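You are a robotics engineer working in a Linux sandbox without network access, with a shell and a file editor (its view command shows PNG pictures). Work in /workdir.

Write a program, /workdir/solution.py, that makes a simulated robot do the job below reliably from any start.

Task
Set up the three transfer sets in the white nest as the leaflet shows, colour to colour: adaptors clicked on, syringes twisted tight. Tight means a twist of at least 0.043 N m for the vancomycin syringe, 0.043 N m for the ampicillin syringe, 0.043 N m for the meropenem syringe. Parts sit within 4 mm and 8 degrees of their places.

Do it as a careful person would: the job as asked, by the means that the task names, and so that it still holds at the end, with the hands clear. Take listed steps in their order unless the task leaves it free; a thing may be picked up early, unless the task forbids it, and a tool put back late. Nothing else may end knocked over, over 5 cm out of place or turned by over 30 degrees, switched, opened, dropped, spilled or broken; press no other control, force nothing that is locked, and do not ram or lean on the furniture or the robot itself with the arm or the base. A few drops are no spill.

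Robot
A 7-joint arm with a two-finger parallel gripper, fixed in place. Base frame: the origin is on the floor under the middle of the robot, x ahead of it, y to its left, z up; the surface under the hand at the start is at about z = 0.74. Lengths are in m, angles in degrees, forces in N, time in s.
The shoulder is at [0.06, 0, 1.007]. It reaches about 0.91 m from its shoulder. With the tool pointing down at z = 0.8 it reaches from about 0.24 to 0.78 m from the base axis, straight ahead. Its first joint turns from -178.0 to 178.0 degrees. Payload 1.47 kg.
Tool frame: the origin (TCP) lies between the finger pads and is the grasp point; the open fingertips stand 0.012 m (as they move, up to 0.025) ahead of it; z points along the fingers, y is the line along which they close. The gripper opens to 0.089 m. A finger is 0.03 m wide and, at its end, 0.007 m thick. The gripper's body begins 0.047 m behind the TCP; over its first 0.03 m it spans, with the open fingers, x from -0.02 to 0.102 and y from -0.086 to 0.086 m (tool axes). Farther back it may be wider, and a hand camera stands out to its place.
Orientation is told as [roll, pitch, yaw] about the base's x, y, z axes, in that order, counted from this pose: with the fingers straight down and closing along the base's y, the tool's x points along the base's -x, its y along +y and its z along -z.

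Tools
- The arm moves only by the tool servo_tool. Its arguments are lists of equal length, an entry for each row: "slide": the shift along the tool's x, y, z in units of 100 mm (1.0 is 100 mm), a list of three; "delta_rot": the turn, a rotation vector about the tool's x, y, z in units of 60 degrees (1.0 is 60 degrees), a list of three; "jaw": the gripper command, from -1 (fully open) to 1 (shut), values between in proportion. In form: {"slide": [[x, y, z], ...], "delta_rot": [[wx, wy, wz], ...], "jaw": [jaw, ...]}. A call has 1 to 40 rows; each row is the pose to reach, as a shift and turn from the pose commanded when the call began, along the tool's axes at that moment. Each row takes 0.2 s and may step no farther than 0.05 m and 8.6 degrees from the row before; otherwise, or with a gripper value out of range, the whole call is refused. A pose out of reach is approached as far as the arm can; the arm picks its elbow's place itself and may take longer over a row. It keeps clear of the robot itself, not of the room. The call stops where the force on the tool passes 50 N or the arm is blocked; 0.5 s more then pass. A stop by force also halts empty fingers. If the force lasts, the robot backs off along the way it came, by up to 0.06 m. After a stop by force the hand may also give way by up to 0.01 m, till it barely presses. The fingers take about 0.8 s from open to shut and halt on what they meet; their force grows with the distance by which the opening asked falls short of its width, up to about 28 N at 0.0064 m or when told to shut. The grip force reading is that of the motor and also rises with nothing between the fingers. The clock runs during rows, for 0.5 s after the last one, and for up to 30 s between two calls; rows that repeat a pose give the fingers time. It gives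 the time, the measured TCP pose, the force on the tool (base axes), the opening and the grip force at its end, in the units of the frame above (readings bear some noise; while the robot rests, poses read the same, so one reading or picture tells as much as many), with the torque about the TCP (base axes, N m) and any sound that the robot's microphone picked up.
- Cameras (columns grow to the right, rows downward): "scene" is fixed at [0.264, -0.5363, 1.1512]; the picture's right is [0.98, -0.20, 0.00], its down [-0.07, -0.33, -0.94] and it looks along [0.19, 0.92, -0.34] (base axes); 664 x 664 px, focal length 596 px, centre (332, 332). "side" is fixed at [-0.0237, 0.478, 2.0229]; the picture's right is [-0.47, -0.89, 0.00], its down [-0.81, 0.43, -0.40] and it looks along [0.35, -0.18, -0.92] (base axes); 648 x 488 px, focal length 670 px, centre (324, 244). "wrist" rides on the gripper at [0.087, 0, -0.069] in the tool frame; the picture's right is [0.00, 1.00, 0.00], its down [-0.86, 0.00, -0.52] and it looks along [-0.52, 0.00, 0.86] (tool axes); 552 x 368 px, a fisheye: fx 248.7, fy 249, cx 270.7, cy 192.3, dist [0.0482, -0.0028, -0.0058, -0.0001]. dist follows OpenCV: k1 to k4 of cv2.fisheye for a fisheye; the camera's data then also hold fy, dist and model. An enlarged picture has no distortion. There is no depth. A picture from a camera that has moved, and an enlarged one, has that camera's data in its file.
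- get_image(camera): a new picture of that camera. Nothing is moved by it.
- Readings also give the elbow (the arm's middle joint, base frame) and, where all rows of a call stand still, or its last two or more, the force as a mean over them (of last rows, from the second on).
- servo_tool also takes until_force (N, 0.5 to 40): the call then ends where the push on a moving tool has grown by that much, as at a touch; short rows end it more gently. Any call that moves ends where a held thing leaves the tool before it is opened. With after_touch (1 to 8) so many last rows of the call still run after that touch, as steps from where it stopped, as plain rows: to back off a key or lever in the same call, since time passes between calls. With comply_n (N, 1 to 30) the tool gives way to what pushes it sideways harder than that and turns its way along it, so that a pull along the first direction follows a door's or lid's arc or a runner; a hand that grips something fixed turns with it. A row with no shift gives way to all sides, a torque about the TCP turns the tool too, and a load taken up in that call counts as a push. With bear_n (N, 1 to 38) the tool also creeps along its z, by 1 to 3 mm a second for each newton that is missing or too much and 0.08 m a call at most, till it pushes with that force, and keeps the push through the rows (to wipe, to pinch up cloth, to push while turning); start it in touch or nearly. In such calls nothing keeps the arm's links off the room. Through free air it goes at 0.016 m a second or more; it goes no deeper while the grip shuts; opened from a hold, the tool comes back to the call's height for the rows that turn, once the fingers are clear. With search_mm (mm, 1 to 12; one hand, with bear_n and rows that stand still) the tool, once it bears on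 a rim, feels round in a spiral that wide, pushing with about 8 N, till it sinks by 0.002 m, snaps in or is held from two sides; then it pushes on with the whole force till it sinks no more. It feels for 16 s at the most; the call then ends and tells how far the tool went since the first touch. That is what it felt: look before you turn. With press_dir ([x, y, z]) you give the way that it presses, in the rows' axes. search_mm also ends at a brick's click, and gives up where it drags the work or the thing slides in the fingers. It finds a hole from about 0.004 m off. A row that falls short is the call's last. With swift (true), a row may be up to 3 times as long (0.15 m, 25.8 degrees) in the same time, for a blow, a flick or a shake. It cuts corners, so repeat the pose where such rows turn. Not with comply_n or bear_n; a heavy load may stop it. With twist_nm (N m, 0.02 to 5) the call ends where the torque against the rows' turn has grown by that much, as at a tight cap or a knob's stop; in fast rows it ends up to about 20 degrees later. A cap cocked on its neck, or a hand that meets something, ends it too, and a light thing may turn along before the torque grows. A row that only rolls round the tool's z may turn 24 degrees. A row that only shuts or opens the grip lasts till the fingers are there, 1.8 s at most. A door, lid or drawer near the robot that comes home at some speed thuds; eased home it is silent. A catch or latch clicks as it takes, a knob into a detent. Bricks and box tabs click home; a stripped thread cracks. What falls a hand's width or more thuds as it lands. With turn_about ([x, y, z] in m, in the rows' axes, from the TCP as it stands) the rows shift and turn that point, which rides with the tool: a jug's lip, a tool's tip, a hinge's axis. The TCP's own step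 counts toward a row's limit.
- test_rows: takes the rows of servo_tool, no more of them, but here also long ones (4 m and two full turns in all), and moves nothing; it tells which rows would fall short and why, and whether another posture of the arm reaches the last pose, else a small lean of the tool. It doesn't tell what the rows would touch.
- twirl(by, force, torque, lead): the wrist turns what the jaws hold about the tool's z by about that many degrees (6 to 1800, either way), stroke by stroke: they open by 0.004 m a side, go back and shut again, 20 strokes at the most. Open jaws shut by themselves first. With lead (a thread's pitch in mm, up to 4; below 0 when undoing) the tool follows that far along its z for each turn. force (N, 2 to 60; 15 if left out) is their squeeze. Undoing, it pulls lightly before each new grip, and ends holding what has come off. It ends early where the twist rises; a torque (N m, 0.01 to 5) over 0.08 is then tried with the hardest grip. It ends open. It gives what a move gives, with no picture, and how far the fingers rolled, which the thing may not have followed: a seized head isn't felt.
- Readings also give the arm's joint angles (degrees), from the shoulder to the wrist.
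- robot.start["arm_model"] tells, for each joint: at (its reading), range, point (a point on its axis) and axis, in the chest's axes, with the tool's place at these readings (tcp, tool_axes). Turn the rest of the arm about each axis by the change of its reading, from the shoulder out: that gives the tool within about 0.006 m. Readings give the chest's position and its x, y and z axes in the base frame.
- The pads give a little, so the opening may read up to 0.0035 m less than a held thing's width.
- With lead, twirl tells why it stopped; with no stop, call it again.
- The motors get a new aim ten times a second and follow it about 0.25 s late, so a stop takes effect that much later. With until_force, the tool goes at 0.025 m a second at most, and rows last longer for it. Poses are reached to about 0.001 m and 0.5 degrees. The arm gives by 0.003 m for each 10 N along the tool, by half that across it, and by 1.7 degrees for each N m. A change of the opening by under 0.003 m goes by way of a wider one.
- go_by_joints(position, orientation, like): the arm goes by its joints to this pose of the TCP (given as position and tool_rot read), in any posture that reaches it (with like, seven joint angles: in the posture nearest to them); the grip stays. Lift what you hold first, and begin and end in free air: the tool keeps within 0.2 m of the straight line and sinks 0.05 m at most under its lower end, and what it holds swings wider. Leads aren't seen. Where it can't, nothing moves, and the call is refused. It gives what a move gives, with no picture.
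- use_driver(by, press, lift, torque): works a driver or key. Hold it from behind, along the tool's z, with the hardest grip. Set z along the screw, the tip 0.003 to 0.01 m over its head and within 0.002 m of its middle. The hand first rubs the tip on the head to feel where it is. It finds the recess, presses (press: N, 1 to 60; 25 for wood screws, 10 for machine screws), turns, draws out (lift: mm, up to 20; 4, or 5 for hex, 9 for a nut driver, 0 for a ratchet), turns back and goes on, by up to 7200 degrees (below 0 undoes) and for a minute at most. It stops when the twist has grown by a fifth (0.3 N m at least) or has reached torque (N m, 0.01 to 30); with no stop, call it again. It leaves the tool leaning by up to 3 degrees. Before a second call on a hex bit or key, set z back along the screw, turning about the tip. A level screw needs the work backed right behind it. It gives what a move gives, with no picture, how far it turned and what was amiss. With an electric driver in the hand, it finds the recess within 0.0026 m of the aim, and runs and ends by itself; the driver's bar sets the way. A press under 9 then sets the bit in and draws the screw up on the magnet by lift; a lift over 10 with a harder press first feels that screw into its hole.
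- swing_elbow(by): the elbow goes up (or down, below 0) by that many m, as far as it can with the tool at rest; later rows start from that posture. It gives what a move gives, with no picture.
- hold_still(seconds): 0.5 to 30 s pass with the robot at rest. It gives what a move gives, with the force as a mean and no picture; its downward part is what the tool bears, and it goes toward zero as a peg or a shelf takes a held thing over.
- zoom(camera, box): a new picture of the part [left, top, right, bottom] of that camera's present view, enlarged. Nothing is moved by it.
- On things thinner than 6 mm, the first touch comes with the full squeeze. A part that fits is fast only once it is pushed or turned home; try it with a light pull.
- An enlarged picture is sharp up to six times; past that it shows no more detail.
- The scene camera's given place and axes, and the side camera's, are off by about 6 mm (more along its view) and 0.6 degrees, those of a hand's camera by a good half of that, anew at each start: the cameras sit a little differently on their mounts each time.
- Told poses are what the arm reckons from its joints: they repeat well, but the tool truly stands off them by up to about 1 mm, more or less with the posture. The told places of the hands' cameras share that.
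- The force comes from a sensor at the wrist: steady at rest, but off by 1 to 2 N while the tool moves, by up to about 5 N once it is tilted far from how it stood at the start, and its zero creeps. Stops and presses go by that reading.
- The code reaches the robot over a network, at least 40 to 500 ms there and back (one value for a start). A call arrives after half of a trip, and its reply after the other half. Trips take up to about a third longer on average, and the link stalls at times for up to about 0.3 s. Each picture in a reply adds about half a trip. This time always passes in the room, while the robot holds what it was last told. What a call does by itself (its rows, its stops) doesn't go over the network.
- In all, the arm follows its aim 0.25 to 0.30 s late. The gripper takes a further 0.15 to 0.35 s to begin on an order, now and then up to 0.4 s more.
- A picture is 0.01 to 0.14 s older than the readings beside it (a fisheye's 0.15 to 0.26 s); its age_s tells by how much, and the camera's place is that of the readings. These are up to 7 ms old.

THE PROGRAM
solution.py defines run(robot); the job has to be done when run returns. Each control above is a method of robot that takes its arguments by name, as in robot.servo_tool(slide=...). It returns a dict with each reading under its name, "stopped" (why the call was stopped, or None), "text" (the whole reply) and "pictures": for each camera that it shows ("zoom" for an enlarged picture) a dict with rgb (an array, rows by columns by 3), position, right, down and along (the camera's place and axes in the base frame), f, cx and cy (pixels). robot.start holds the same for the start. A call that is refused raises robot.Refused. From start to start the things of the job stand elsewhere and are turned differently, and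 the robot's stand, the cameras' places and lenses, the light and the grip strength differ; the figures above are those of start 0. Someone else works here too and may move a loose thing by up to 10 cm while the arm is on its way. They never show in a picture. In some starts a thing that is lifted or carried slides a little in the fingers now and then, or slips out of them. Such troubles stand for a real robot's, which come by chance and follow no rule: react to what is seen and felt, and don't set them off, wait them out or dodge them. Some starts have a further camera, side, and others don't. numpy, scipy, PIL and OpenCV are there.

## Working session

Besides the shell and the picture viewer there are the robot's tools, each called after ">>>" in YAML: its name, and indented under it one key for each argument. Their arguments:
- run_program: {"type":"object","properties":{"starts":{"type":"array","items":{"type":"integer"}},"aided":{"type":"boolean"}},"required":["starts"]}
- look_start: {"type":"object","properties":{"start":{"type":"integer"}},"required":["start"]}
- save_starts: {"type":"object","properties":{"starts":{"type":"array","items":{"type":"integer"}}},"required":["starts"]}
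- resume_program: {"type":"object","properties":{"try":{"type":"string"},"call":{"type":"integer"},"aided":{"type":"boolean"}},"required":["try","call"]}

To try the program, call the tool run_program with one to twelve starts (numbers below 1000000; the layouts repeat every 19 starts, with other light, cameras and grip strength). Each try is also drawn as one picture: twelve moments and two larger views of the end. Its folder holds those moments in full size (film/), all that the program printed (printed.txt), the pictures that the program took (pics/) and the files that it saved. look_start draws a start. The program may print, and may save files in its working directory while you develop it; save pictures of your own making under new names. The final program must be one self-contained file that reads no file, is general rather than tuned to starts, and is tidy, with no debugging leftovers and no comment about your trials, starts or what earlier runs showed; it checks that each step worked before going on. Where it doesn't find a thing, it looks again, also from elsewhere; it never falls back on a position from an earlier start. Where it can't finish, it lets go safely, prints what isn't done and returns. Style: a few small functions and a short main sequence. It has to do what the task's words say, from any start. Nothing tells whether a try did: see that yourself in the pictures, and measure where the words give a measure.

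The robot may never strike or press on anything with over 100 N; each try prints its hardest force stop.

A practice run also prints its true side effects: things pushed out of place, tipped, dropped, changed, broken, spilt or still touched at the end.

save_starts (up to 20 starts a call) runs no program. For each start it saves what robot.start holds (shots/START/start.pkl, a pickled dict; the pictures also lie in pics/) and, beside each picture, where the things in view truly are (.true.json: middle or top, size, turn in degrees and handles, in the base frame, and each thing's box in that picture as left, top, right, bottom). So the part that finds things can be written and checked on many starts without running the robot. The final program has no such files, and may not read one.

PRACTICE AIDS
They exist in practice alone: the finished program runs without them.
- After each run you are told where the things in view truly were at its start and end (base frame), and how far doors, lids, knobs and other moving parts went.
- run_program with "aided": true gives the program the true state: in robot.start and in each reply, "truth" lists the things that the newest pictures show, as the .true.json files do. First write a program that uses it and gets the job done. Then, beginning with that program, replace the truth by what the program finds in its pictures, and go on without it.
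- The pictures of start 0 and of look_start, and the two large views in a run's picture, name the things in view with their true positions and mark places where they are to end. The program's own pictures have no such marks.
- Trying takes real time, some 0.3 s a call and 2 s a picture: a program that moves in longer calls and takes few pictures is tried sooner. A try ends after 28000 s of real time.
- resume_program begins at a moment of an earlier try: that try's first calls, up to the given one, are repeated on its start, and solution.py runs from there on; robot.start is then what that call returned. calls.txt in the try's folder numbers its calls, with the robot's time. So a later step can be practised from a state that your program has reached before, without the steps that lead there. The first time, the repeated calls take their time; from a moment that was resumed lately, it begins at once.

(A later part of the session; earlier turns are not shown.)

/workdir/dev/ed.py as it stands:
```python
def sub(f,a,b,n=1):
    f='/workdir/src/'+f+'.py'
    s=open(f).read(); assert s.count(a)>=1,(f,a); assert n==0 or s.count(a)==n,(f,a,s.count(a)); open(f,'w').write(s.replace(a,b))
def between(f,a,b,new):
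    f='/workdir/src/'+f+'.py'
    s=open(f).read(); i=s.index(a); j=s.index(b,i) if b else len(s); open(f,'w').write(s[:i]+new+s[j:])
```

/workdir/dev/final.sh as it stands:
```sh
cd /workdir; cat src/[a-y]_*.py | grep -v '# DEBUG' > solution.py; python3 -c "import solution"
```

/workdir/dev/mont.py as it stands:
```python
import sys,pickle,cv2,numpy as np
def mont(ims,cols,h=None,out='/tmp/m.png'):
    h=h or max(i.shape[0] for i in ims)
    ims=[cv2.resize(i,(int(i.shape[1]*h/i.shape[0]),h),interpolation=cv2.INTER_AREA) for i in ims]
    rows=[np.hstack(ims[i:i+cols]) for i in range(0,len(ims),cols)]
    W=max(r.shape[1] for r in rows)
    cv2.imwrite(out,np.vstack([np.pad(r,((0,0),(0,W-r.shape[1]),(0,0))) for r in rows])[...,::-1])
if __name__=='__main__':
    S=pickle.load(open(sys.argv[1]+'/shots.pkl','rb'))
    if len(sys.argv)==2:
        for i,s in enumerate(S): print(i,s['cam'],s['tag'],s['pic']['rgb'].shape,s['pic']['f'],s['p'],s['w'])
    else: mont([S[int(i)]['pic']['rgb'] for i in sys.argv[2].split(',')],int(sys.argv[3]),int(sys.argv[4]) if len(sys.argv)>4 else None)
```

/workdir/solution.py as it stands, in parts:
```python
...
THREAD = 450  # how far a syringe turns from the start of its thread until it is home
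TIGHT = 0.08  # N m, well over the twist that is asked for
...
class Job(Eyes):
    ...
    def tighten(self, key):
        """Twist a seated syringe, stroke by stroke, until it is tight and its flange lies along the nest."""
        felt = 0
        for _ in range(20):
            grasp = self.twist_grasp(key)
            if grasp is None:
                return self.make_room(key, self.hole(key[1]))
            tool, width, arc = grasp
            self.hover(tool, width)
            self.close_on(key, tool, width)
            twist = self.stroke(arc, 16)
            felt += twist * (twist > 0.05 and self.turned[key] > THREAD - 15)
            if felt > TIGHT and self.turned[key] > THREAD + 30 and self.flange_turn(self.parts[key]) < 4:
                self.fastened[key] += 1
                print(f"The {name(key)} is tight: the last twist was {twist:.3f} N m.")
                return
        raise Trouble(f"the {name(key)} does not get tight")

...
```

View /tmp/m.png

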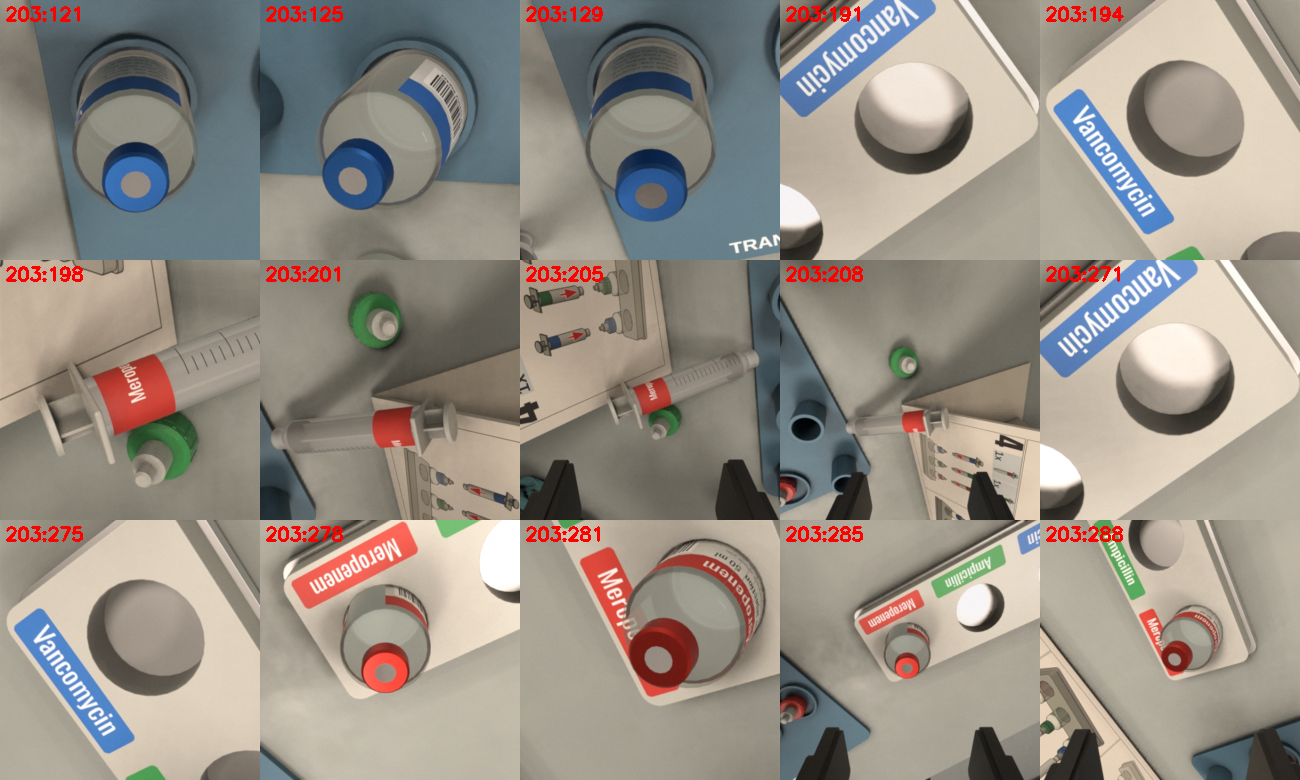

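```bash
cd /workdir/dev && python3 - <<'EOF'
from ed import *
sub('g_job','''        felt = 0
''','''        felt = []
''')
sub('g_job','''            felt += twist * (twist > 0.05 and self.turned[key] > THREAD - 15)
            if felt > TIGHT and''','''            if twist > 0.05 and self.turned[key] > THREAD - 15:
                felt.append(twist)
            if sum(felt) > TIGHT and''')
sub('g_job','the last twist was {twist:.3f} N m.','it took a twist of {max(felt):.3f} N m.')
EOF
cd /workdir; cp -r src dev/src_v14; sh dev/final.sh; cp solution.py /tmp/final_v14.py; diff /tmp/final_v13.py solution.py; md5sum solution.py; grep -n -E "open\(|truth|DEBUG|pickle" solution.py
```

```text
1487c1487
<         felt = 0
---
>         felt = []
1496,1497c1496,1498
<             felt += twist * (twist > 0.05 and self.turned[key] > THREAD - 15)
<             if felt > TIGHT and self.turned[key] > THREAD + 30 and self.flange_turn(self.parts[key]) < 4:
---
>             if twist > 0.05 and self.turned[key] > THREAD - 15:
>                 felt.append(twist)
>             if sum(felt) > TIGHT and self.turned[key] > THREAD + 30 and self.flange_turn(self.parts[key]) < 4:
1499c1500
<                 print(f"The {name(key)} is tight: the last twist was {twist:.3f} N m.")
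---
>                 print(f"The {name(key)} is tight: it took a twist of {max(felt):.3f} N m.")
adb867c0f931532238a276ae8f7d856e  solution.py
```

>>> run_program:
  starts: [211,212,213,214,215,216,219,220,247,222,226,224]

```text
start 211: the program ran to its end; ended at 869 s after 511 calls; force stops 0; side effects: none; picture: runs/050_start211/film.png
truly, at the start (base frame, m): vial nest middle [0.559, -0.311, 0.755], turned -119.0 degrees; open vancomycin vial middle [0.426, 0.189, 0.776], turned -98.0 degrees; open ampicillin vial middle [0.741, 0.082, 0.776], turned 124.0 degrees; open meropenem vial middle [0.497, -0.126, 0.776], turned -178.0 degrees; blue vial adaptor middle [0.383, 0.128, 0.758], turned 87.0 degrees; vancomycin syringe middle [0.638, -0.011, 0.797], turned 146.0 degrees; green vial adaptor middle [0.561, 0.005, 0.764], turned -23.0 degrees; ampicillin syringe middle [0.514, 0.207, 0.797], turned -42.0 degrees; red vial adaptor middle [0.467, 0.054, 0.764], turned -84.0 degrees; meropenem syringe middle [0.402, -0.192, 0.797], turned 133.0 degrees; transfer set board middle [0.52, 0.025, 0.763], turned -90.0 degrees
truly, at the end (base frame, m): vial nest middle [0.559, -0.311, 0.755], turned -119.0 degrees; open vancomycin vial middle [0.601, -0.249, 0.787], turned 144.0 degrees; open ampicillin vial middle [0.564, -0.315, 0.787], turned -98.0 degrees; open meropenem vial middle [0.527, -0.38, 0.787], turned -23.0 degrees; blue vial adaptor middle [0.601, -0.249, 0.832], turned -2.0 degrees; vancomycin syringe middle [0.601, -0.249, 0.9], turned -119.0 degrees; green vial adaptor middle [0.564, -0.315, 0.832], turned -111.0 degrees; ampicillin syringe middle [0.564, -0.315, 0.9], turned -120.0 degrees; red vial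 adaptor middle [0.527, -0.38, 0.832], turned 35.0 degrees; meropenem syringe middle [0.527, -0.38, 0.9], turned -120.0 degrees; transfer batch leaflet middle [0.77, -0.2, 0.873], turned -90.0 degrees
The red syringe is tight: it took a twist of 0.120 N m.
The green syringe is tight: it took a twist of 0.109 N m.
The blue syringe is tight: it took a twist of 0.099 N m.
All three sets are fitted and tight.

start 212: the program ran to its end; ended at 891 s after 522 calls; force stops 0; side effects: none; picture: runs/050_start212/film.png
truly, at the start (base frame, m): vial nest middle [0.491, 0.406, 0.755], turned 135.0 degrees; open vancomycin vial middle [0.307, 0.806, 0.776], turned -178.0 degrees; open ampicillin vial middle [0.362, 0.606, 0.78], turned -100.0 degrees; open meropenem vial middle [0.182, 0.754, 0.779], turned 118.0 degrees; blue vial adaptor middle [0.146, 0.418, 0.758], turned -114.0 degrees; vancomycin syringe middle [0.407, 0.56, 0.797], turned 172.0 degrees; green vial adaptor middle [0.08, 0.544, 0.758], turned -145.0 degrees; ampicillin syringe middle [0.235, 0.364, 0.797], turned -92.0 degrees; red vial adaptor middle [0.279, 0.418, 0.758], turned 148.0 degrees; meropenem syringe middle [0.187, 0.511, 0.803], turned -102.0 degrees; transfer set board middle [0.209, 0.597, 0.763], turned -45.0 degrees; transfer batch leaflet middle [0.544, 0.615, 0.873], turned -45.0 degrees
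truly, at the end (base frame, m): vial nest middle [0.491, 0.406, 0.755], turned 135.0 degrees; open vancomycin vial middle [0.54, 0.35, 0.787], turned 45.0 degrees; open ampicillin vial middle [0.488, 0.403, 0.787], turned 13.0 degrees; open meropenem vial middle [0.434, 0.455, 0.787], turned -86.0 degrees; blue vial adaptor middle [0.54, 0.35, 0.832], turned -23.0 degrees; vancomycin syringe middle [0.54, 0.35, 0.9], turned -45.0 degrees; green vial adaptor middle [0.487, 0.403, 0.832], turned 125.0 degrees; ampicillin syringe middle [0.487, 0.403, 0.9], turned 135.0 degrees; red vial adaptor middle [0.434, 0.455, 0.832], turned -76.0 degrees; meropenem syringe middle [0.434, 0.455, 0.9], turned -45.0 degrees; transfer set board middle [0.209, 0.597, 0.763], turned -45.0 degrees; transfer batch leaflet middle [0.544, 0.615, 0.873], turned -45.0 degrees
The blue syringe is tight: it took a twist of 0.120 N m.
The red syringe is tight: it took a twist of 0.131 N m.
The green syringe is tight: it took a twist of 0.119 N m.
All three sets are fitted and tight.

start 213: the program ran to its end; ended at 909 s after 574 calls; force stops 0; side effects: none; picture: runs/050_start213/film.png
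truly, at the start (base frame, m): vial nest middle [0.634, 0.047, 0.755], turned 122.0 degrees; open vancomycin vial middle [0.281, 0.257, 0.776], turned 73.0 degrees; open ampicillin vial middle [0.242, 0.39, 0.776], turned 142.0 degrees; open meropenem vial middle [0.381, 0.279, 0.782], turned 148.0 degrees; blue vial adaptor middle [0.484, 0.417, 0.758], turned 154.0 degrees; vancomycin syringe middle [0.423, 0.094, 0.797], turned -43.0 degrees; green vial adaptor middle [0.362, 0.515, 0.758], turned -91.0 degrees; ampicillin syringe middle [0.489, 0.501, 0.797], turned -109.0 degrees; red vial adaptor middle [0.649, 0.203, 0.758], turned -78.0 degrees; meropenem syringe middle [0.279, 0.338, 0.797], turned -136.0 degrees; transfer set board middle [0.421, 0.315, 0.763], turned -45.0 degrees
truly, at the end (base frame, m): vial nest middle [0.634, 0.047, 0.755], turned 122.0 degrees; open vancomycin vial middle [0.669, -0.02, 0.787], turned -159.0 degrees; open ampicillin vial middle [0.63, 0.044, 0.787], turned -36.0 degrees; open meropenem vial middle [0.589, 0.108, 0.787], turned -69.0 degrees; blue vial adaptor middle [0.669, -0.02, 0.832], turned 37.0 degrees; vancomycin syringe middle [0.669, -0.02, 0.9], turned 123.0 degrees; green vial adaptor middle [0.63, 0.044, 0.832], turned 167.0 degrees; ampicillin syringe middle [0.63, 0.044, 0.9], turned 122.0 degrees; red vial adaptor middle [0.589, 0.108, 0.832], turned 103.0 degrees; meropenem syringe middle [0.589, 0.108, 0.9], turned -57.0 degrees; transfer set board middle [0.421, 0.315, 0.763], turned -45.0 degrees; transfer batch leaflet middle [0.798, 0.268, 0.873], turned -44.0 degrees
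Looking again: the fingers did not get hold of the blue adaptor.
The blue syringe is tight: it took a twist of 0.100 N m.
The red syringe is tight: it took a twist of 0.111 N m.
The green syringe is tight: it took a twist of 0.120 N m.
All three sets are fitted and tight.

start 214: the program ran to its end; ended at 778 s after 486 calls; force stops 0; side effects: none; picture: runs/050_start214/film.png
truly, at the start (base frame, m): vial nest middle [0.569, 0.077, 0.755], turned -96.0 degrees; open vancomycin vial middle [0.391, 0.144, 0.776], turned 3.0 degrees; open ampicillin vial middle [0.298, 0.421, 0.776], turned -25.0 degrees; open meropenem vial middle [0.231, 0.351, 0.776], turned 30.0 degrees; blue vial adaptor middle [0.383, 0.298, 0.764], turned -47.0 degrees; vancomycin syringe middle [0.646, 0.245, 0.797], turned -71.0 degrees; green vial adaptor middle [0.542, 0.478, 0.758], turned 40.0 degrees; ampicillin syringe middle [0.32, 0.211, 0.797], turned -140.0 degrees; red vial adaptor middle [0.68, 0.175, 0.758], turned -26.0 degrees; meropenem syringe middle [0.388, 0.515, 0.797], turned -35.0 degrees; transfer set board middle [0.434, 0.315, 0.763], turned -45.0 degrees; transfer batch leaflet middle [0.775, 0.312, 0.873], turned -43.0 degrees
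truly, at the end (base frame, m): vial nest middle [0.569, 0.077, 0.755], turned -96.0 degrees; open vancomycin vial middle [0.582, 0.151, 0.787], turned -31.0 degrees; open ampicillin vial middle [0.576, 0.077, 0.787], turned -87.0 degrees; open meropenem vial middle [0.568, 0.001, 0.787], turned -78.0 degrees; blue vial adaptor middle [0.582, 0.151, 0.832], turned -112.0 degrees; vancomycin syringe middle [0.582, 0.151, 0.9], turned 85.0 degrees; green vial adaptor middle [0.576, 0.077, 0.832], turned -114.0 degrees; ampicillin syringe middle [0.576, 0.077, 0.9], turned 85.0 degrees; red vial adaptor middle [0.568, 0.001, 0.832], turned -45.0 degrees; meropenem syringe middle [0.568, 0.001, 0.9], turned 84.0 degrees; transfer set board middle [0.434, 0.315, 0.763], turned -45.0 degrees
The blue syringe is tight: it took a twist of 0.090 N m.
The green syringe is tight: it took a twist of 0.119 N m.
The red syringe is tight: it took a twist of 0.119 N m.
All three sets are fitted and tight.

start 215: the program ran to its end; ended at 1049 s after 594 calls; force stops 0; side effects: none; picture: runs/050_start215/film.png
truly, at the start (base frame, m): vial nest middle [0.433, 0.408, 0.755], turned 59.0 degrees; open vancomycin vial middle [0.21, 0.59, 0.782], turned -102.0 degrees; open ampicillin vial middle [0.307, 0.449, 0.776], turned -138.0 degrees; open meropenem vial middle [0.059, 0.777, 0.776], turned 172.0 degrees; blue vial adaptor middle [0.221, 0.476, 0.758], turned 7.0 degrees; vancomycin syringe middle [0.262, 0.544, 0.797], turned 174.0 degrees; green vial adaptor middle [0.365, 0.578, 0.758], turned 31.0 degrees; ampicillin syringe middle [0.144, 0.532, 0.797], turned 18.0 degrees; red vial adaptor middle [0.151, 0.668, 0.764], turned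 -35.0 degrees; meropenem syringe middle [0.3, 0.625, 0.803], turned -93.0 degrees
truly, at the end (base frame, m): vial nest middle [0.433, 0.408, 0.755], turned 59.0 degrees; open vancomycin vial middle [0.39, 0.347, 0.787], turned -144.0 degrees; open ampicillin vial middle [0.428, 0.412, 0.787], turned 105.0 degrees; open meropenem vial middle [0.466, 0.477, 0.787], turned 25.0 degrees; blue vial adaptor middle [0.39, 0.347, 0.832], turned 81.0 degrees; vancomycin syringe middle [0.39, 0.347, 0.9], turned 59.0 degrees; green vial adaptor middle [0.428, 0.412, 0.832], turned -29.0 degrees; ampicillin syringe middle [0.428, 0.412, 0.9], turned -121.0 degrees; red vial adaptor middle [0.466, 0.477, 0.832], turned -171.0 degrees; meropenem syringe middle [0.466, 0.476, 0.9], turned 59.0 degrees
The red syringe is tight: it took a twist of 0.089 N m.
The blue syringe is tight: it took a twist of 0.112 N m.
The green syringe is tight: it took a twist of 0.129 N m.
All three sets are fitted and tight.

start 216: the program ran to its end; ended at 968 s after 535 calls; force stops 0; side effects: none; picture: runs/050_start216/film.png
truly, at the start (base frame, m): vial nest middle [0.603, 0.088, 0.755], turned -71.0 degrees; open vancomycin vial middle [0.715, 0.166, 0.776], turned -47.0 degrees; open ampicillin vial middle [0.668, 0.213, 0.776], turned 133.0 degrees; open meropenem vial middle [0.355, 0.482, 0.776], turned 16.0 degrees; blue vial adaptor middle [0.504, 0.502, 0.758], turned 144.0 degrees; vancomycin syringe middle [0.473, 0.55, 0.797], turned 67.0 degrees; green vial adaptor middle [0.453, 0.171, 0.761], turned -129.0 degrees; ampicillin syringe middle [0.204, 0.353, 0.797], turned 69.0 degrees; red vial adaptor middle [0.329, 0.293, 0.764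], turned 13.0 degrees; meropenem syringe middle [0.274, 0.406, 0.797], turned 106.0 degrees; transfer set board middle [0.421, 0.315, 0.763], turned -45.0 degrees
truly, at the end (base frame, m): vial nest middle [0.603, 0.088, 0.755], turned -71.0 degrees; open vancomycin vial middle [0.585, 0.161, 0.787], turned 143.0 degrees; open ampicillin vial middle [0.609, 0.09, 0.787], turned 64.0 degrees; open meropenem vial middle [0.633, 0.018, 0.787], turned 135.0 degrees; blue vial adaptor middle [0.585, 0.161, 0.832], turned 5.0 degrees; vancomycin syringe middle [0.585, 0.161, 0.9], turned 109.0 degrees; green vial adaptor middle [0.609, 0.09, 0.832], turned 159.0 degrees; ampicillin syringe middle [0.609, 0.09, 0.9], turned -71.0 degrees; red vial adaptor middle [0.633, 0.018, 0.832], turned 122.0 degrees; meropenem syringe middle [0.633, 0.018, 0.9], turned 109.0 degrees; transfer set board middle [0.421, 0.315, 0.763], turned -45.0 degrees
The blue syringe is tight: it took a twist of 0.110 N m.
The red syringe is tight: it took a twist of 0.118 N m.
The green syringe is tight: it took a twist of 0.120 N m.
All three sets are fitted and tight.

start 219: the program ran to its end; ended at 874 s after 563 calls; force stops 0; side effects: none; picture: runs/050_start219/film.png
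truly, at the start (base frame, m): vial nest middle [0.565, 0.086, 0.755], turned -104.0 degrees; open vancomycin vial middle [0.444, 0.116, 0.776], turned 109.0 degrees; open ampicillin vial middle [0.549, 0.498, 0.78], turned 106.0 degrees; open meropenem vial middle [0.383, 0.367, 0.776], turned -89.0 degrees; blue vial adaptor middle [0.435, 0.366, 0.764], turned 168.0 degrees; vancomycin syringe middle [0.561, 0.436, 0.803], turned -4.0 degrees; green vial adaptor middle [0.408, 0.463, 0.762], turned -9.0 degrees; ampicillin syringe middle [0.406, 0.31, 0.797], turned -67.0 degrees; red vial adaptor middle [0.638, 0.41, 0.758], turned -51.0 degrees; meropenem syringe middle [0.433, 0.516, 0.797], turned 37.0 degrees; transfer set board middle [0.52, 0.375, 0.763], turned -90.0 degrees; transfer batch leaflet middle [0.763, 0.116, 0.873], turned -89.0 degrees
truly, at the end (base frame, m): vial nest middle [0.565, 0.086, 0.755], turned -104.0 degrees; open vancomycin vial middle [0.588, 0.158, 0.787], turned 54.0 degrees; open ampicillin vial middle [0.571, 0.084, 0.787], turned 17.0 degrees; open meropenem vial middle [0.554, 0.012, 0.787], turned 80.0 degrees; blue vial adaptor middle [0.588, 0.158, 0.832], turned 66.0 degrees; vancomycin syringe middle [0.588, 0.158, 0.9], turned -103.0 degrees; green vial adaptor middle [0.571, 0.084, 0.832], turned 131.0 degrees; ampicillin syringe middle [0.571, 0.084, 0.9], turned 76.0 degrees; red vial adaptor middle [0.554, 0.012, 0.832], turned -94.0 degrees; meropenem syringe middle [0.554, 0.012, 0.9], turned -103.0 degrees; transfer batch leaflet middle [0.763, 0.116, 0.873], turned -89.0 degrees
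Looking again: the fingers did not get hold of the green adaptor.
The green syringe is tight: it took a twist of 0.120 N m.
The blue syringe is tight: it took a twist of 0.110 N m.
The red syringe is tight: it took a twist of 0.140 N m.
All three sets are fitted and tight.

start 220: the program ran to its end; ended at 798 s after 493 calls; force stops 0; side effects: none; picture: runs/050_start220/film.png
truly, at the start (base frame, m): vial nest middle [0.456, 0.408, 0.755], turned 146.0 degrees; open vancomycin vial middle [0.117, 0.366, 0.776], turned 179.0 degrees; open ampicillin vial middle [0.081, 0.712, 0.776], turned 36.0 degrees; open meropenem vial middle [0.018, 0.475, 0.776], turned 31.0 degrees; blue vial adaptor middle [0.356, 0.56, 0.758], turned 48.0 degrees; vancomycin syringe middle [0.013, 0.541, 0.797], turned -180.0 degrees; green vial adaptor middle [0.301, 0.409, 0.758], turned 18.0 degrees; ampicillin syringe middle [0.264, 0.526, 0.803], turned -5.0 degrees; red vial adaptor middle [0.195, 0.433, 0.764], turned -76.0 degrees; meropenem syringe middle [-0.006, 0.6, 0.797], turned 103.0 degrees; transfer set board middle [0.175, 0.52, 0.763], turned 0.0 degrees
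truly, at the end (base frame, m): vial nest middle [0.456, 0.408, 0.755], turned 146.0 degrees; open vancomycin vial middle [0.514, 0.361, 0.787], turned 101.0 degrees; open ampicillin vial middle [0.453, 0.404, 0.787], turned 144.0 degrees; open meropenem vial middle [0.391, 0.446, 0.787], turned -122.0 degrees; blue vial adaptor middle [0.514, 0.361, 0.832], turned -15.0 degrees; vancomycin syringe middle [0.515, 0.361, 0.9], turned -34.0 degrees; green vial adaptor middle [0.453, 0.404, 0.832], turned 179.0 degrees; ampicillin syringe middle [0.453, 0.404, 0.9], turned 146.0 degrees; red vial adaptor middle [0.391, 0.446, 0.832], turned -156.0 degrees; meropenem syringe middle [0.391, 0.446, 0.9], turned -35.0 degrees; transfer set board middle [0.175, 0.52, 0.763], turned 0.0 degrees
The green syringe is tight: it took a twist of 0.109 N m.
The red syringe is tight: it took a twist of 0.121 N m.
The blue syringe is tight: it took a twist of 0.130 N m.
All three sets are fitted and tight.

start 247: the program ran to its end; ended at 1126 s after 652 calls; force stops 0; side effects: none; picture: runs/050_start247/film.png
truly, at the start (base frame, m): vial nest middle [0.468, 0.022, 0.755], turned -176.0 degrees; open vancomycin vial middle [0.429, 0.159, 0.776], turned -133.0 degrees; open ampicillin vial middle [0.428, 0.531, 0.776], turned -113.0 degrees; open meropenem vial middle [0.551, 0.163, 0.776], turned -167.0 degrees; blue vial adaptor middle [0.333, 0.262, 0.758], turned -158.0 degrees; vancomycin syringe middle [0.625, 0.53, 0.797], turned 11.0 degrees; green vial adaptor middle [0.422, 0.423, 0.764], turned 21.0 degrees; ampicillin syringe middle [0.717, 0.473, 0.797], turned -167.0 degrees; red vial adaptor middle [0.634, 0.315, 0.761],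 turned 115.0 degrees; meropenem syringe middle [0.464, 0.314, 0.803], turned -169.0 degrees; transfer batch leaflet middle [0.762, 0.141, 0.873], turned -90.0 degrees; transfer set board middle [0.52, 0.375, 0.763], turned -90.0 degrees
truly, at the end (base frame, m): vial nest middle [0.468, 0.022, 0.755], turned -176.0 degrees; open vancomycin vial middle [0.544, 0.022, 0.787], turned 87.0 degrees; open ampicillin vial middle [0.469, 0.016, 0.787], turned 113.0 degrees; open meropenem vial middle [0.394, 0.011, 0.787], turned 66.0 degrees; blue vial adaptor middle [0.544, 0.022, 0.832], turned 40.0 degrees; vancomycin syringe middle [0.544, 0.022, 0.9], turned -175.0 degrees; green vial adaptor middle [0.469, 0.016, 0.832], turned -125.0 degrees; ampicillin syringe middle [0.469, 0.016, 0.9], turned 5.0 degrees; red vial adaptor middle [0.394, 0.011, 0.832], turned -174.0 degrees; meropenem syringe middle [0.394, 0.011, 0.9], turned 5.0 degrees; transfer batch leaflet middle [0.762, 0.141, 0.873], turned -90.0 degrees
Looking again: the green vial slipped out.
The red syringe is tight: it took a twist of 0.110 N m.
The blue syringe is tight: it took a twist of 0.121 N m.
The green syringe is tight: it took a twist of 0.110 N m.
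All three sets are fitted and tight.

start 222: the program ran to its end; ended at 923 s after 546 calls; force stops 0; side effects: none; picture: runs/050_start222/film.png
truly, at the start (base frame, m): vial nest middle [0.691, 0.005, 0.755], turned 123.0 degrees; open vancomycin vial middle [0.441, 0.298, 0.782], turned -127.0 degrees; open ampicillin vial middle [0.391, 0.379, 0.776], turned 4.0 degrees; open meropenem vial middle [0.49, 0.153, 0.782], turned -42.0 degrees; blue vial adaptor middle [0.384, 0.162, 0.758], turned 87.0 degrees; vancomycin syringe middle [0.451, 0.425, 0.797], turned 53.0 degrees; green vial adaptor middle [0.608, 0.385, 0.758], turned -163.0 degrees; ampicillin syringe middle [0.334, 0.309, 0.797], turned -157.0 degrees; red vial adaptor middle [0.541, 0.197, 0.764], turned 7.0 degrees; meropenem syringe middle [0.616, 0.327, 0.779], turned 28.0 degrees; transfer set board middle [0.491, 0.244, 0.763], turned -45.0 degrees
truly, at the end (base frame, m): vial nest middle [0.691, 0.005, 0.755], turned 123.0 degrees; open vancomycin vial middle [0.726, -0.062, 0.787], turned 58.0 degrees; open ampicillin vial middle [0.685, 0.002, 0.787], turned 100.0 degrees; open meropenem vial middle [0.645, 0.063, 0.787], turned 1.0 degrees; blue vial adaptor middle [0.726, -0.062, 0.832], turned -90.0 degrees; vancomycin syringe middle [0.726, -0.062, 0.9], turned 123.0 degrees; green vial adaptor middle [0.685, 0.002, 0.832], turned 65.0 degrees; ampicillin syringe middle [0.685, 0.002, 0.9], turned -57.0 degrees; red vial adaptor middle [0.644, 0.063, 0.832], turned 27.0 degrees; meropenem syringe middle [0.644, 0.064, 0.9], turned -57.0 degrees; transfer set board middle [0.491, 0.244, 0.763], turned -45.0 degrees
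The green syringe is tight: it took a twist of 0.099 N m.
The blue syringe is tight: it took a twist of 0.101 N m.
The red syringe is tight: it took a twist of 0.100 N m.
All three sets are fitted and tight.

start 226: the program ran to its end; ended at 889 s after 545 calls; force stops 0; side effects: none; picture: runs/050_start226/film.png
truly, at the start (base frame, m): vial nest middle [0.522, -0.001, 0.755], turned 97.0 degrees; open vancomycin vial middle [0.361, 0.373, 0.776], turned -45.0 degrees; open ampicillin vial middle [0.404, 0.23, 0.78], turned 59.0 degrees; open meropenem vial middle [0.601, 0.159, 0.761], turned -169.0 degrees; blue vial adaptor middle [0.414, 0.471, 0.758], turned 2.0 degrees; vancomycin syringe middle [0.619, 0.076, 0.797], turned 159.0 degrees; green vial adaptor middle [0.415, 0.153, 0.758], turned -98.0 degrees; ampicillin syringe middle [0.408, 0.091, 0.797], turned -11.0 degrees; red vial adaptor middle [0.586, 0.486, 0.758], turned -105.0 degrees; meropenem syringe middle [0.491, 0.335, 0.803], turned -173.0 degrees; transfer set board middle [0.52, 0.326, 0.763], turned -90.0 degrees
truly, at the end (base frame, m): vial nest middle [0.522, -0.001, 0.755], turned 97.0 degrees; open vancomycin vial middle [0.525, -0.077, 0.787], turned -157.0 degrees; open ampicillin vial middle [0.516, -0.001, 0.787], turned 149.0 degrees; open meropenem vial middle [0.507, 0.073, 0.787], turned 2.0 degrees; blue vial adaptor middle [0.525, -0.077, 0.832], turned -97.0 degrees; vancomycin syringe middle [0.526, -0.077, 0.9], turned 98.0 degrees; green vial adaptor middle [0.516, -0.001, 0.832], turned -14.0 degrees; ampicillin syringe middle [0.516, -0.001, 0.9], turned 98.0 degrees; red vial adaptor middle [0.507, 0.073, 0.832],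 turned -7.0 degrees; meropenem syringe middle [0.507, 0.073, 0.9], turned -83.0 degrees; transfer batch leaflet middle [0.77, 0.1, 0.873], turned -90.0 degrees
The green syringe is tight: it took a twist of 0.144 N m.
The blue syringe is tight: it took a twist of 0.090 N m.
The red syringe is tight: it took a twist of 0.101 N m.
All three sets are fitted and tight.

start 224: the program ran to its end; ended at 1011 s after 532 calls; force stops 0; side effects: none; picture: runs/050_start224/film.png
truly, at the start (base frame, m): vial nest middle [0.69, -0.04, 0.755], turned -90.0 degrees; open vancomycin vial middle [0.6, -0.042, 0.776], turned -108.0 degrees; open ampicillin vial middle [0.766, -0.069, 0.776], turned 0.0 degrees; open meropenem vial middle [0.529, 0.302, 0.776], turned 76.0 degrees; blue vial adaptor middle [0.596, 0.015, 0.758], turned -30.0 degrees; vancomycin syringe middle [0.881, 0.294, 0.797], turned 125.0 degrees; green vial adaptor middle [0.64, 0.406, 0.758], turned 167.0 degrees; ampicillin syringe middle [0.623, 0.047, 0.754], turned 107.0 degrees; red vial adaptor middle [0.765, 0.383, 0.758], turned -59.0 degrees; meropenem syringe middle [0.532, 0.23, 0.797], turned -116.0 degrees; transfer set board middle [0.67, 0.225, 0.763], turned -90.0 degrees
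truly, at the end (base frame, m): vial nest middle [0.69, -0.04, 0.755], turned -90.0 degrees; open vancomycin vial middle [0.697, 0.035, 0.787], turned 159.0 degrees; open ampicillin vial middle [0.697, -0.04, 0.787], turned 129.0 degrees; open meropenem vial middle [0.697, -0.115, 0.787], turned -43.0 degrees; blue vial adaptor middle [0.697, 0.035, 0.832], turned -89.0 degrees; vancomycin syringe middle [0.697, 0.035, 0.9], turned -90.0 degrees; green vial adaptor middle [0.697, -0.04, 0.832], turned -56.0 degrees; ampicillin syringe middle [0.697, -0.04, 0.9], turned -90.0 degrees; red vial adaptor middle [0.697, -0.115, 0.832], turned -149.0 degrees; meropenem syringe middle [0.697, -0.115, 0.9], turned 90.0 degrees
The green syringe is tight: it took a twist of 0.109 N m.
The red syringe is tight: it took a twist of 0.110 N m.
The blue syringe is tight: it took a twist of 0.108 N m.
All three sets are fitted and tight.
```

```bash
cd /workdir && md5sum solution.py /tmp/final_v14.py && wc -l solution.py && for s in 247 213 219; do echo "=== $s"; cat runs/050_start$s/printed.txt; ls runs/050_start$s; ls runs/050_start$s/pics | wc -l; done; cat dev/pm.py
```

```text
adb867c0f931532238a276ae8f7d856e  solution.py
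adb867c0f931532238a276ae8f7d856e  /tmp/final_v14.py
1609 solution.py
=== 247
Looking again: the green vial slipped out.
The red syringe is tight: it took a twist of 0.110 N m.
The blue syringe is tight: it took a twist of 0.121 N m.
The green syringe is tight: it took a twist of 0.110 N m.
All three sets are fitted and tight.
calls.txt
film
film.png
pics
printed.txt
solution.py
288
=== 213
Looking again: the fingers did not get hold of the blue adaptor.
The blue syringe is tight: it took a twist of 0.100 N m.
The red syringe is tight: it took a twist of 0.111 N m.
The green syringe is tight: it took a twist of 0.120 N m.
All three sets are fitted and tight.
calls.txt
film
film.png
pics
printed.txt
solution.py
288
=== 219
Looking again: the fingers did not get hold of the green adaptor.
The green syringe is tight: it took a twist of 0.120 N m.
The blue syringe is tight: it took a twist of 0.110 N m.
The red syringe is tight: it took a twist of 0.140 N m.
All three sets are fitted and tight.
calls.txt
film
film.png
pics
printed.txt
solution.py
288
import sys,glob,os,cv2,numpy as np
sys.path.insert(0,'/workdir/dev')
from mont import mont
ims=[]
for spec in sys.argv[1:]:
    run,a,b=spec.split(':')
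    for f in sorted(glob.glob(f'/workdir/runs/{run}/pics/*.png')):
        n=int(os.path.basename(f).split('_')[0])
        if int(a)<=n<=int(b):
            im=cv2.imread(f)[...,::-1].copy(); im=cv2.resize(im,(int(im.shape[1]*260/im.shape[0]),260),interpolation=cv2.INTER_AREA)
            cv2.putText(im,f"{run[-3:]}:{n}",(5,20),0,0.6,(255,0,0),2); ims.append(im)
mont(ims,5,260)
print(len(ims))
```

```bash
cd /workdir && grep -n "open(\|\.load\|truth\|imwrite\|\.save(\|pickle" solution.py; echo ---; grep -n "#" solution.py | head -60; echo ---; tail -50 solution.py
```

```text
---
23:# Outlines of the round parts as (height, radius), from the foot up.
30:# Cylinders (from, to, radius) that enclose the parts.
39:# ---------------------------------------------------------------- geometry
143:# ---------------------------------------------------------------- pictures
223:# ---------------------------------------------------------------- finding things by their colours
236:# What a thing looks like: (points, map, weight, from where they show). A negative weight expects
237:# the colour to be absent. On round parts, x points toward the camera.
429:# ---------------------------------------------------------------- measuring things by their edges
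431:# Edges of the round parts: circles as (height, radius) and flanks as (from, to, radius).
440:# Circles (height, radius) on the parts that have the set's colour, and circles that have no colour.
692:# ---------------------------------------------------------------- the arm
697:# The part of each joint's range that is planned with; the robot's own pole limits the first.
820:# ---------------------------------------------------------------- what stands where, and what the hand can reach
828:# Ways to hold a part: (height of the held point, its depth beyond the TCP, width, slants of the hand, cost).
829:# A syringe held above FLANGE_ZONE has the pads along the sides of its flange.
839:# Ways to look at a thing: (turn of the hand's slant away from the line to the shoulder, slant, cost).
844:# The leans at which a part can be put down on the table.
847:# Heights of a part's foot over the table (mm): on the rim of its seat, loosely in it, and home.
852:# How far above its place a part may stand (mm) and need no more than a press or a twist.
902:        self.ground, self.voids = [], []  # points where things stood on the table, and points where none was felt
1110:# ---------------------------------------------------------------- looking
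1270:# ---------------------------------------------------------------- the job
1272:THREAD = 450  # how far a syringe turns from the start of its thread until it is home
1273:TIGHT = 0.08  # N m, well over the twist that is asked for
1274:HIGH = 1.07  # a height of the hand that is clear of the work
1276:SETBACKS = (Trouble, ValueError, LookupError, cv2.error)  # a fit without data raises one of the last three
---
        """A stray part, else the next of the present step: the one begun, one beside the nest, one for a far hole, the easiest."""
        def rank(key):
            if self.is_home(key):
                return 2 if self.fastened[key] else 0, 0
            far = np.linalg.norm((self.hole(key[1]) - SHOULDER)[:2]) - 0.67
            near = fixture_distance("nest", self.fixtures["nest"], centre(key[0], self.parts[key])[None])[0] < 0.03
            cost = self.choose_grasp(key)[1]
            return 1, min(cost, 5) - 200 * max(far, 0) - 30 * near + 99 * np.isinf(cost)

        left = self.remaining()
        seen = list(filter(self.is_stray, self.parts)) or [key for key in left if key[0] == left[0][0] and key in self.parts]
        if not seen:
            self.current = left[0]
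            raise Trouble(f"the {name(left[0])} was not found")
        return self.current if self.current in seen and self.in_nest(self.current) else min(seen, key=rank)

    def work(self):
        while self.unsure:
            self.inspect(self.unsure.pop())
        while len(self.done) < len(PARTS) and self.steps < 80:
            self.current, self.steps = self.next_part(), self.steps + 1
            self.advance(self.current)

    def withdraw(self):
        """Put down whatever is still held, if need be right below, and take the hand away from the work."""
        arm = self.arm
        with contextlib.suppress(*SETBACKS, self.robot.Refused):
            if self.holding():
                self.park()
        with contextlib.suppress(*SETBACKS, self.robot.Refused):
            if self.holding() and arm.move(shifted(arm.tool, (TABLE - arm.tool[2, 3]) * UP), 0.01, until_force=3)["stopped"]:
                self.let_go()
            self.travel(pose(SHOULDER + 0.42 * heading(arm.joints[0]) + HIGH * UP, z=arm.joints[0], x=180))


def run(robot):
    job = Job(robot)
    job.arm.move(shifted(job.arm.tool, max(HIGH - job.arm.tool[2, 3], 0) * UP))
    for attempt in range(ATTEMPTS):
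        try:
            if job.holding():
                job.park()
            job.survey(attempt, job.current)
            job.work()
            break
        except (*SETBACKS, robot.Refused) as trouble:
            print(f"Looking again: {trouble}.")
    job.withdraw()
    left = [name(key) for key in PARTS if key not in job.done]
    print("Not done: " + ", ".join(left) if left else "All three sets are fitted and tight.")
```

View /workdir/runs/050_start247/film.png

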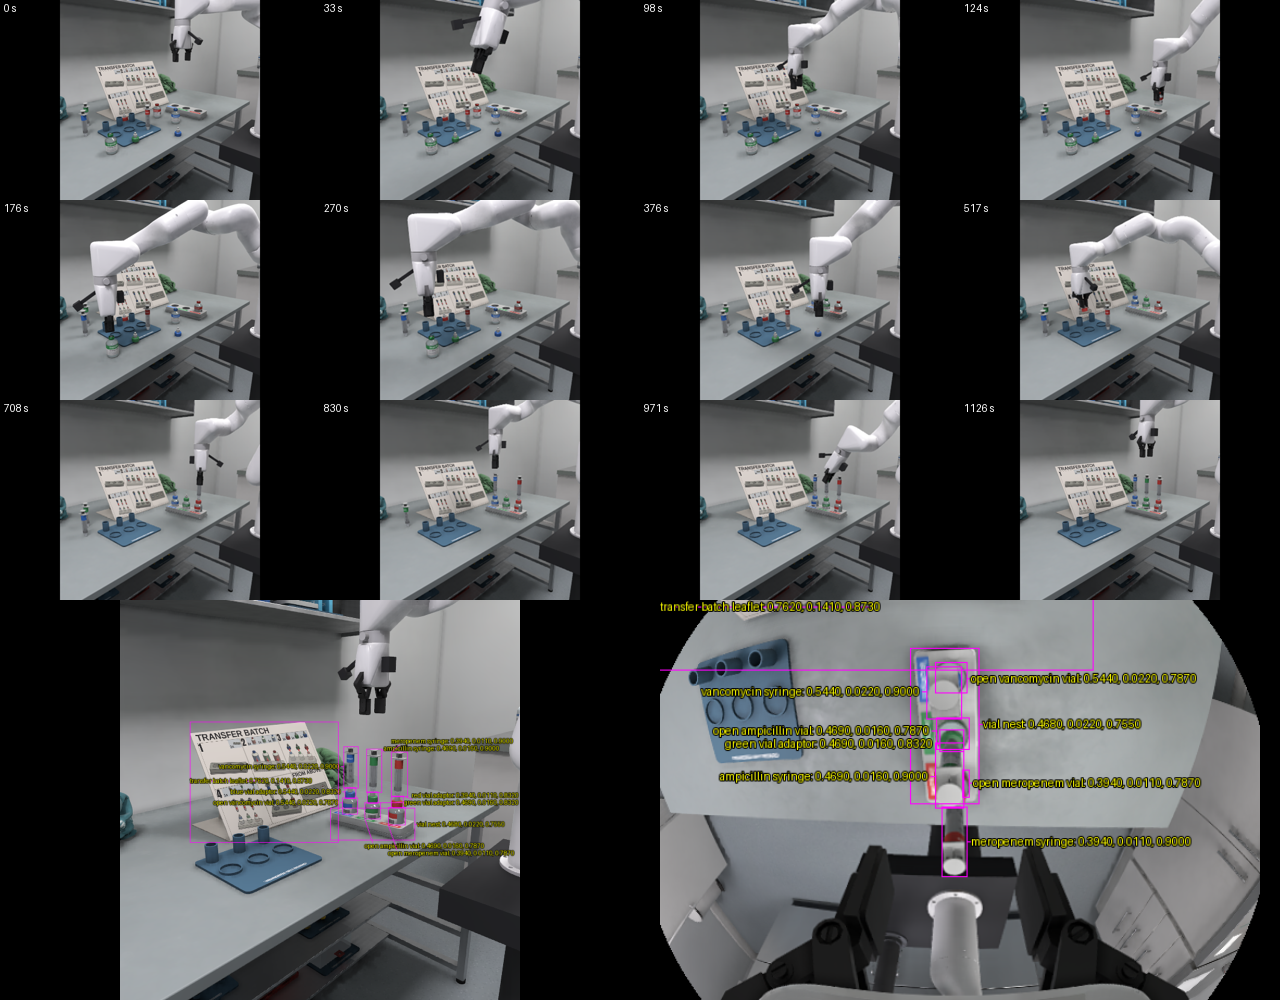

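View /workdir/runs/050_start213/film.png

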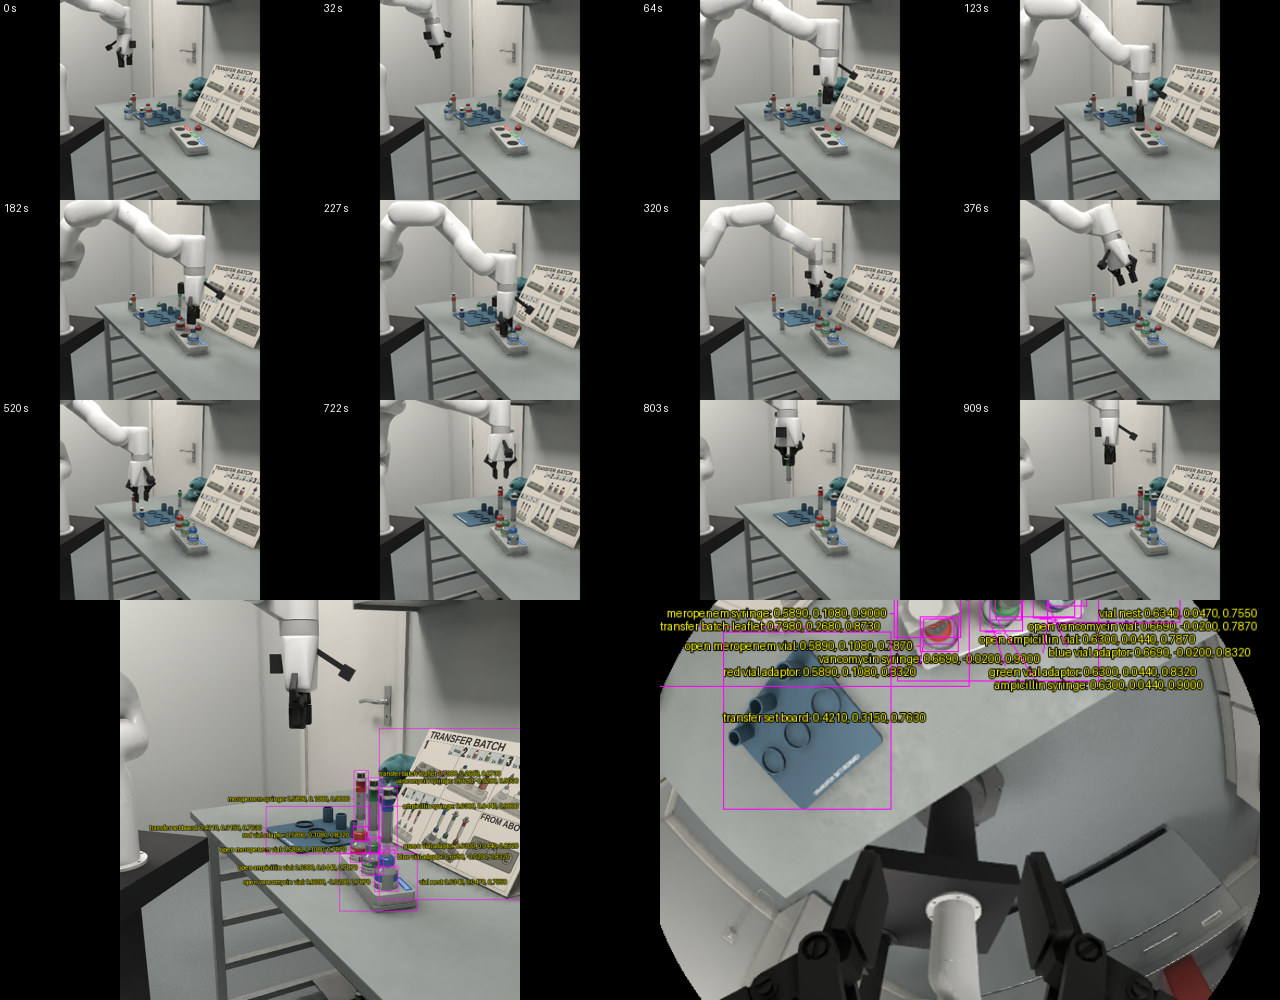

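View /workdir/runs/050_start219/film.png

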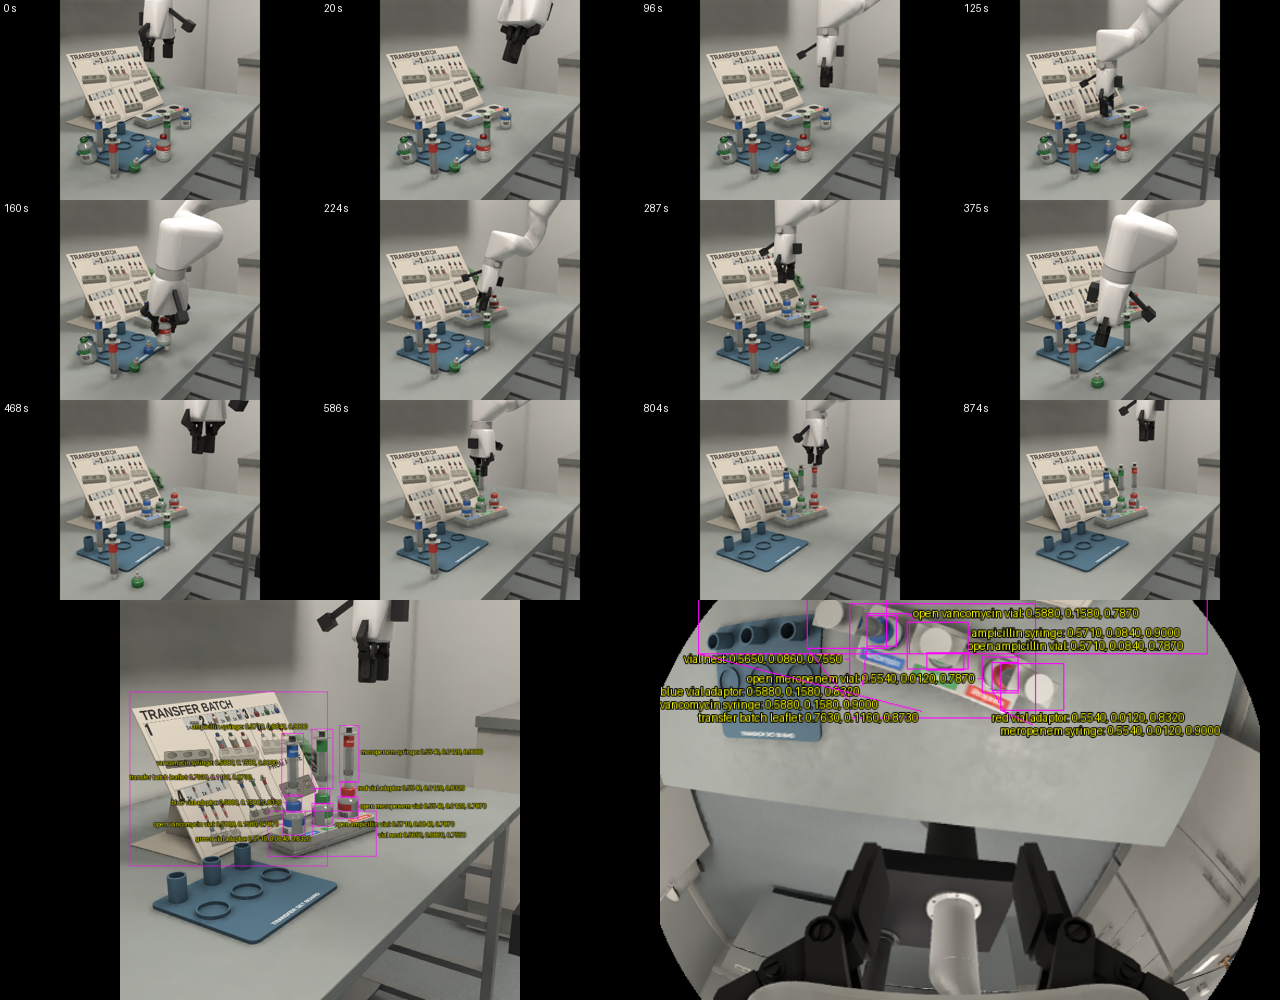

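```bash
cd /workdir && for s in 247 213 219; do echo "=== $s"; wc -l runs/050_start$s/calls.txt; cut -c1-150 runs/050_start$s/calls.txt | head -5; done; grep -h "twist of" runs/050_start*/printed.txt | awk '{print $(NF-2)}' | sort -n | sed -n '1p;$p'; grep -c "All three" runs/050_start*/printed.txt; grep "Looking again" runs/050_start*/printed.txt
```

```text
=== 247
652 runs/050_start247/calls.txt
1 1.1 s hold_still
2 2.5 s servo_tool
3 3.6 s hold_still
4 3.9 s get_image
5 7.9 s go_by_joints
=== 213
574 runs/050_start213/calls.txt
1 1.1 s hold_still
2 2.7 s servo_tool
3 3.8 s hold_still
4 3.9 s get_image
5 7.2 s go_by_joints
=== 219
563 runs/050_start219/calls.txt
1 1.1 s hold_still
2 2.5 s servo_tool
3 3.5 s hold_still
4 3.6 s get_image
5 7.4 s go_by_joints
0.089
0.144
runs/050_start211/printed.txt:1
runs/050_start212/printed.txt:1
runs/050_start213/printed.txt:1
runs/050_start214/printed.txt:1
runs/050_start215/printed.txt:1
runs/050_start216/printed.txt:1
runs/050_start219/printed.txt:1
runs/050_start220/printed.txt:1
runs/050_start222/printed.txt:1
runs/050_start224/printed.txt:1
runs/050_start226/printed.txt:1
runs/050_start247/printed.txt:1
runs/050_start213/printed.txt:Looking again: the fingers did not get hold of the blue adaptor.
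runs/050_start219/printed.txt:Looking again: the fingers did not get hold of the green adaptor.
runs/050_start247/printed.txt:Looking again: the green vial slipped out.
```

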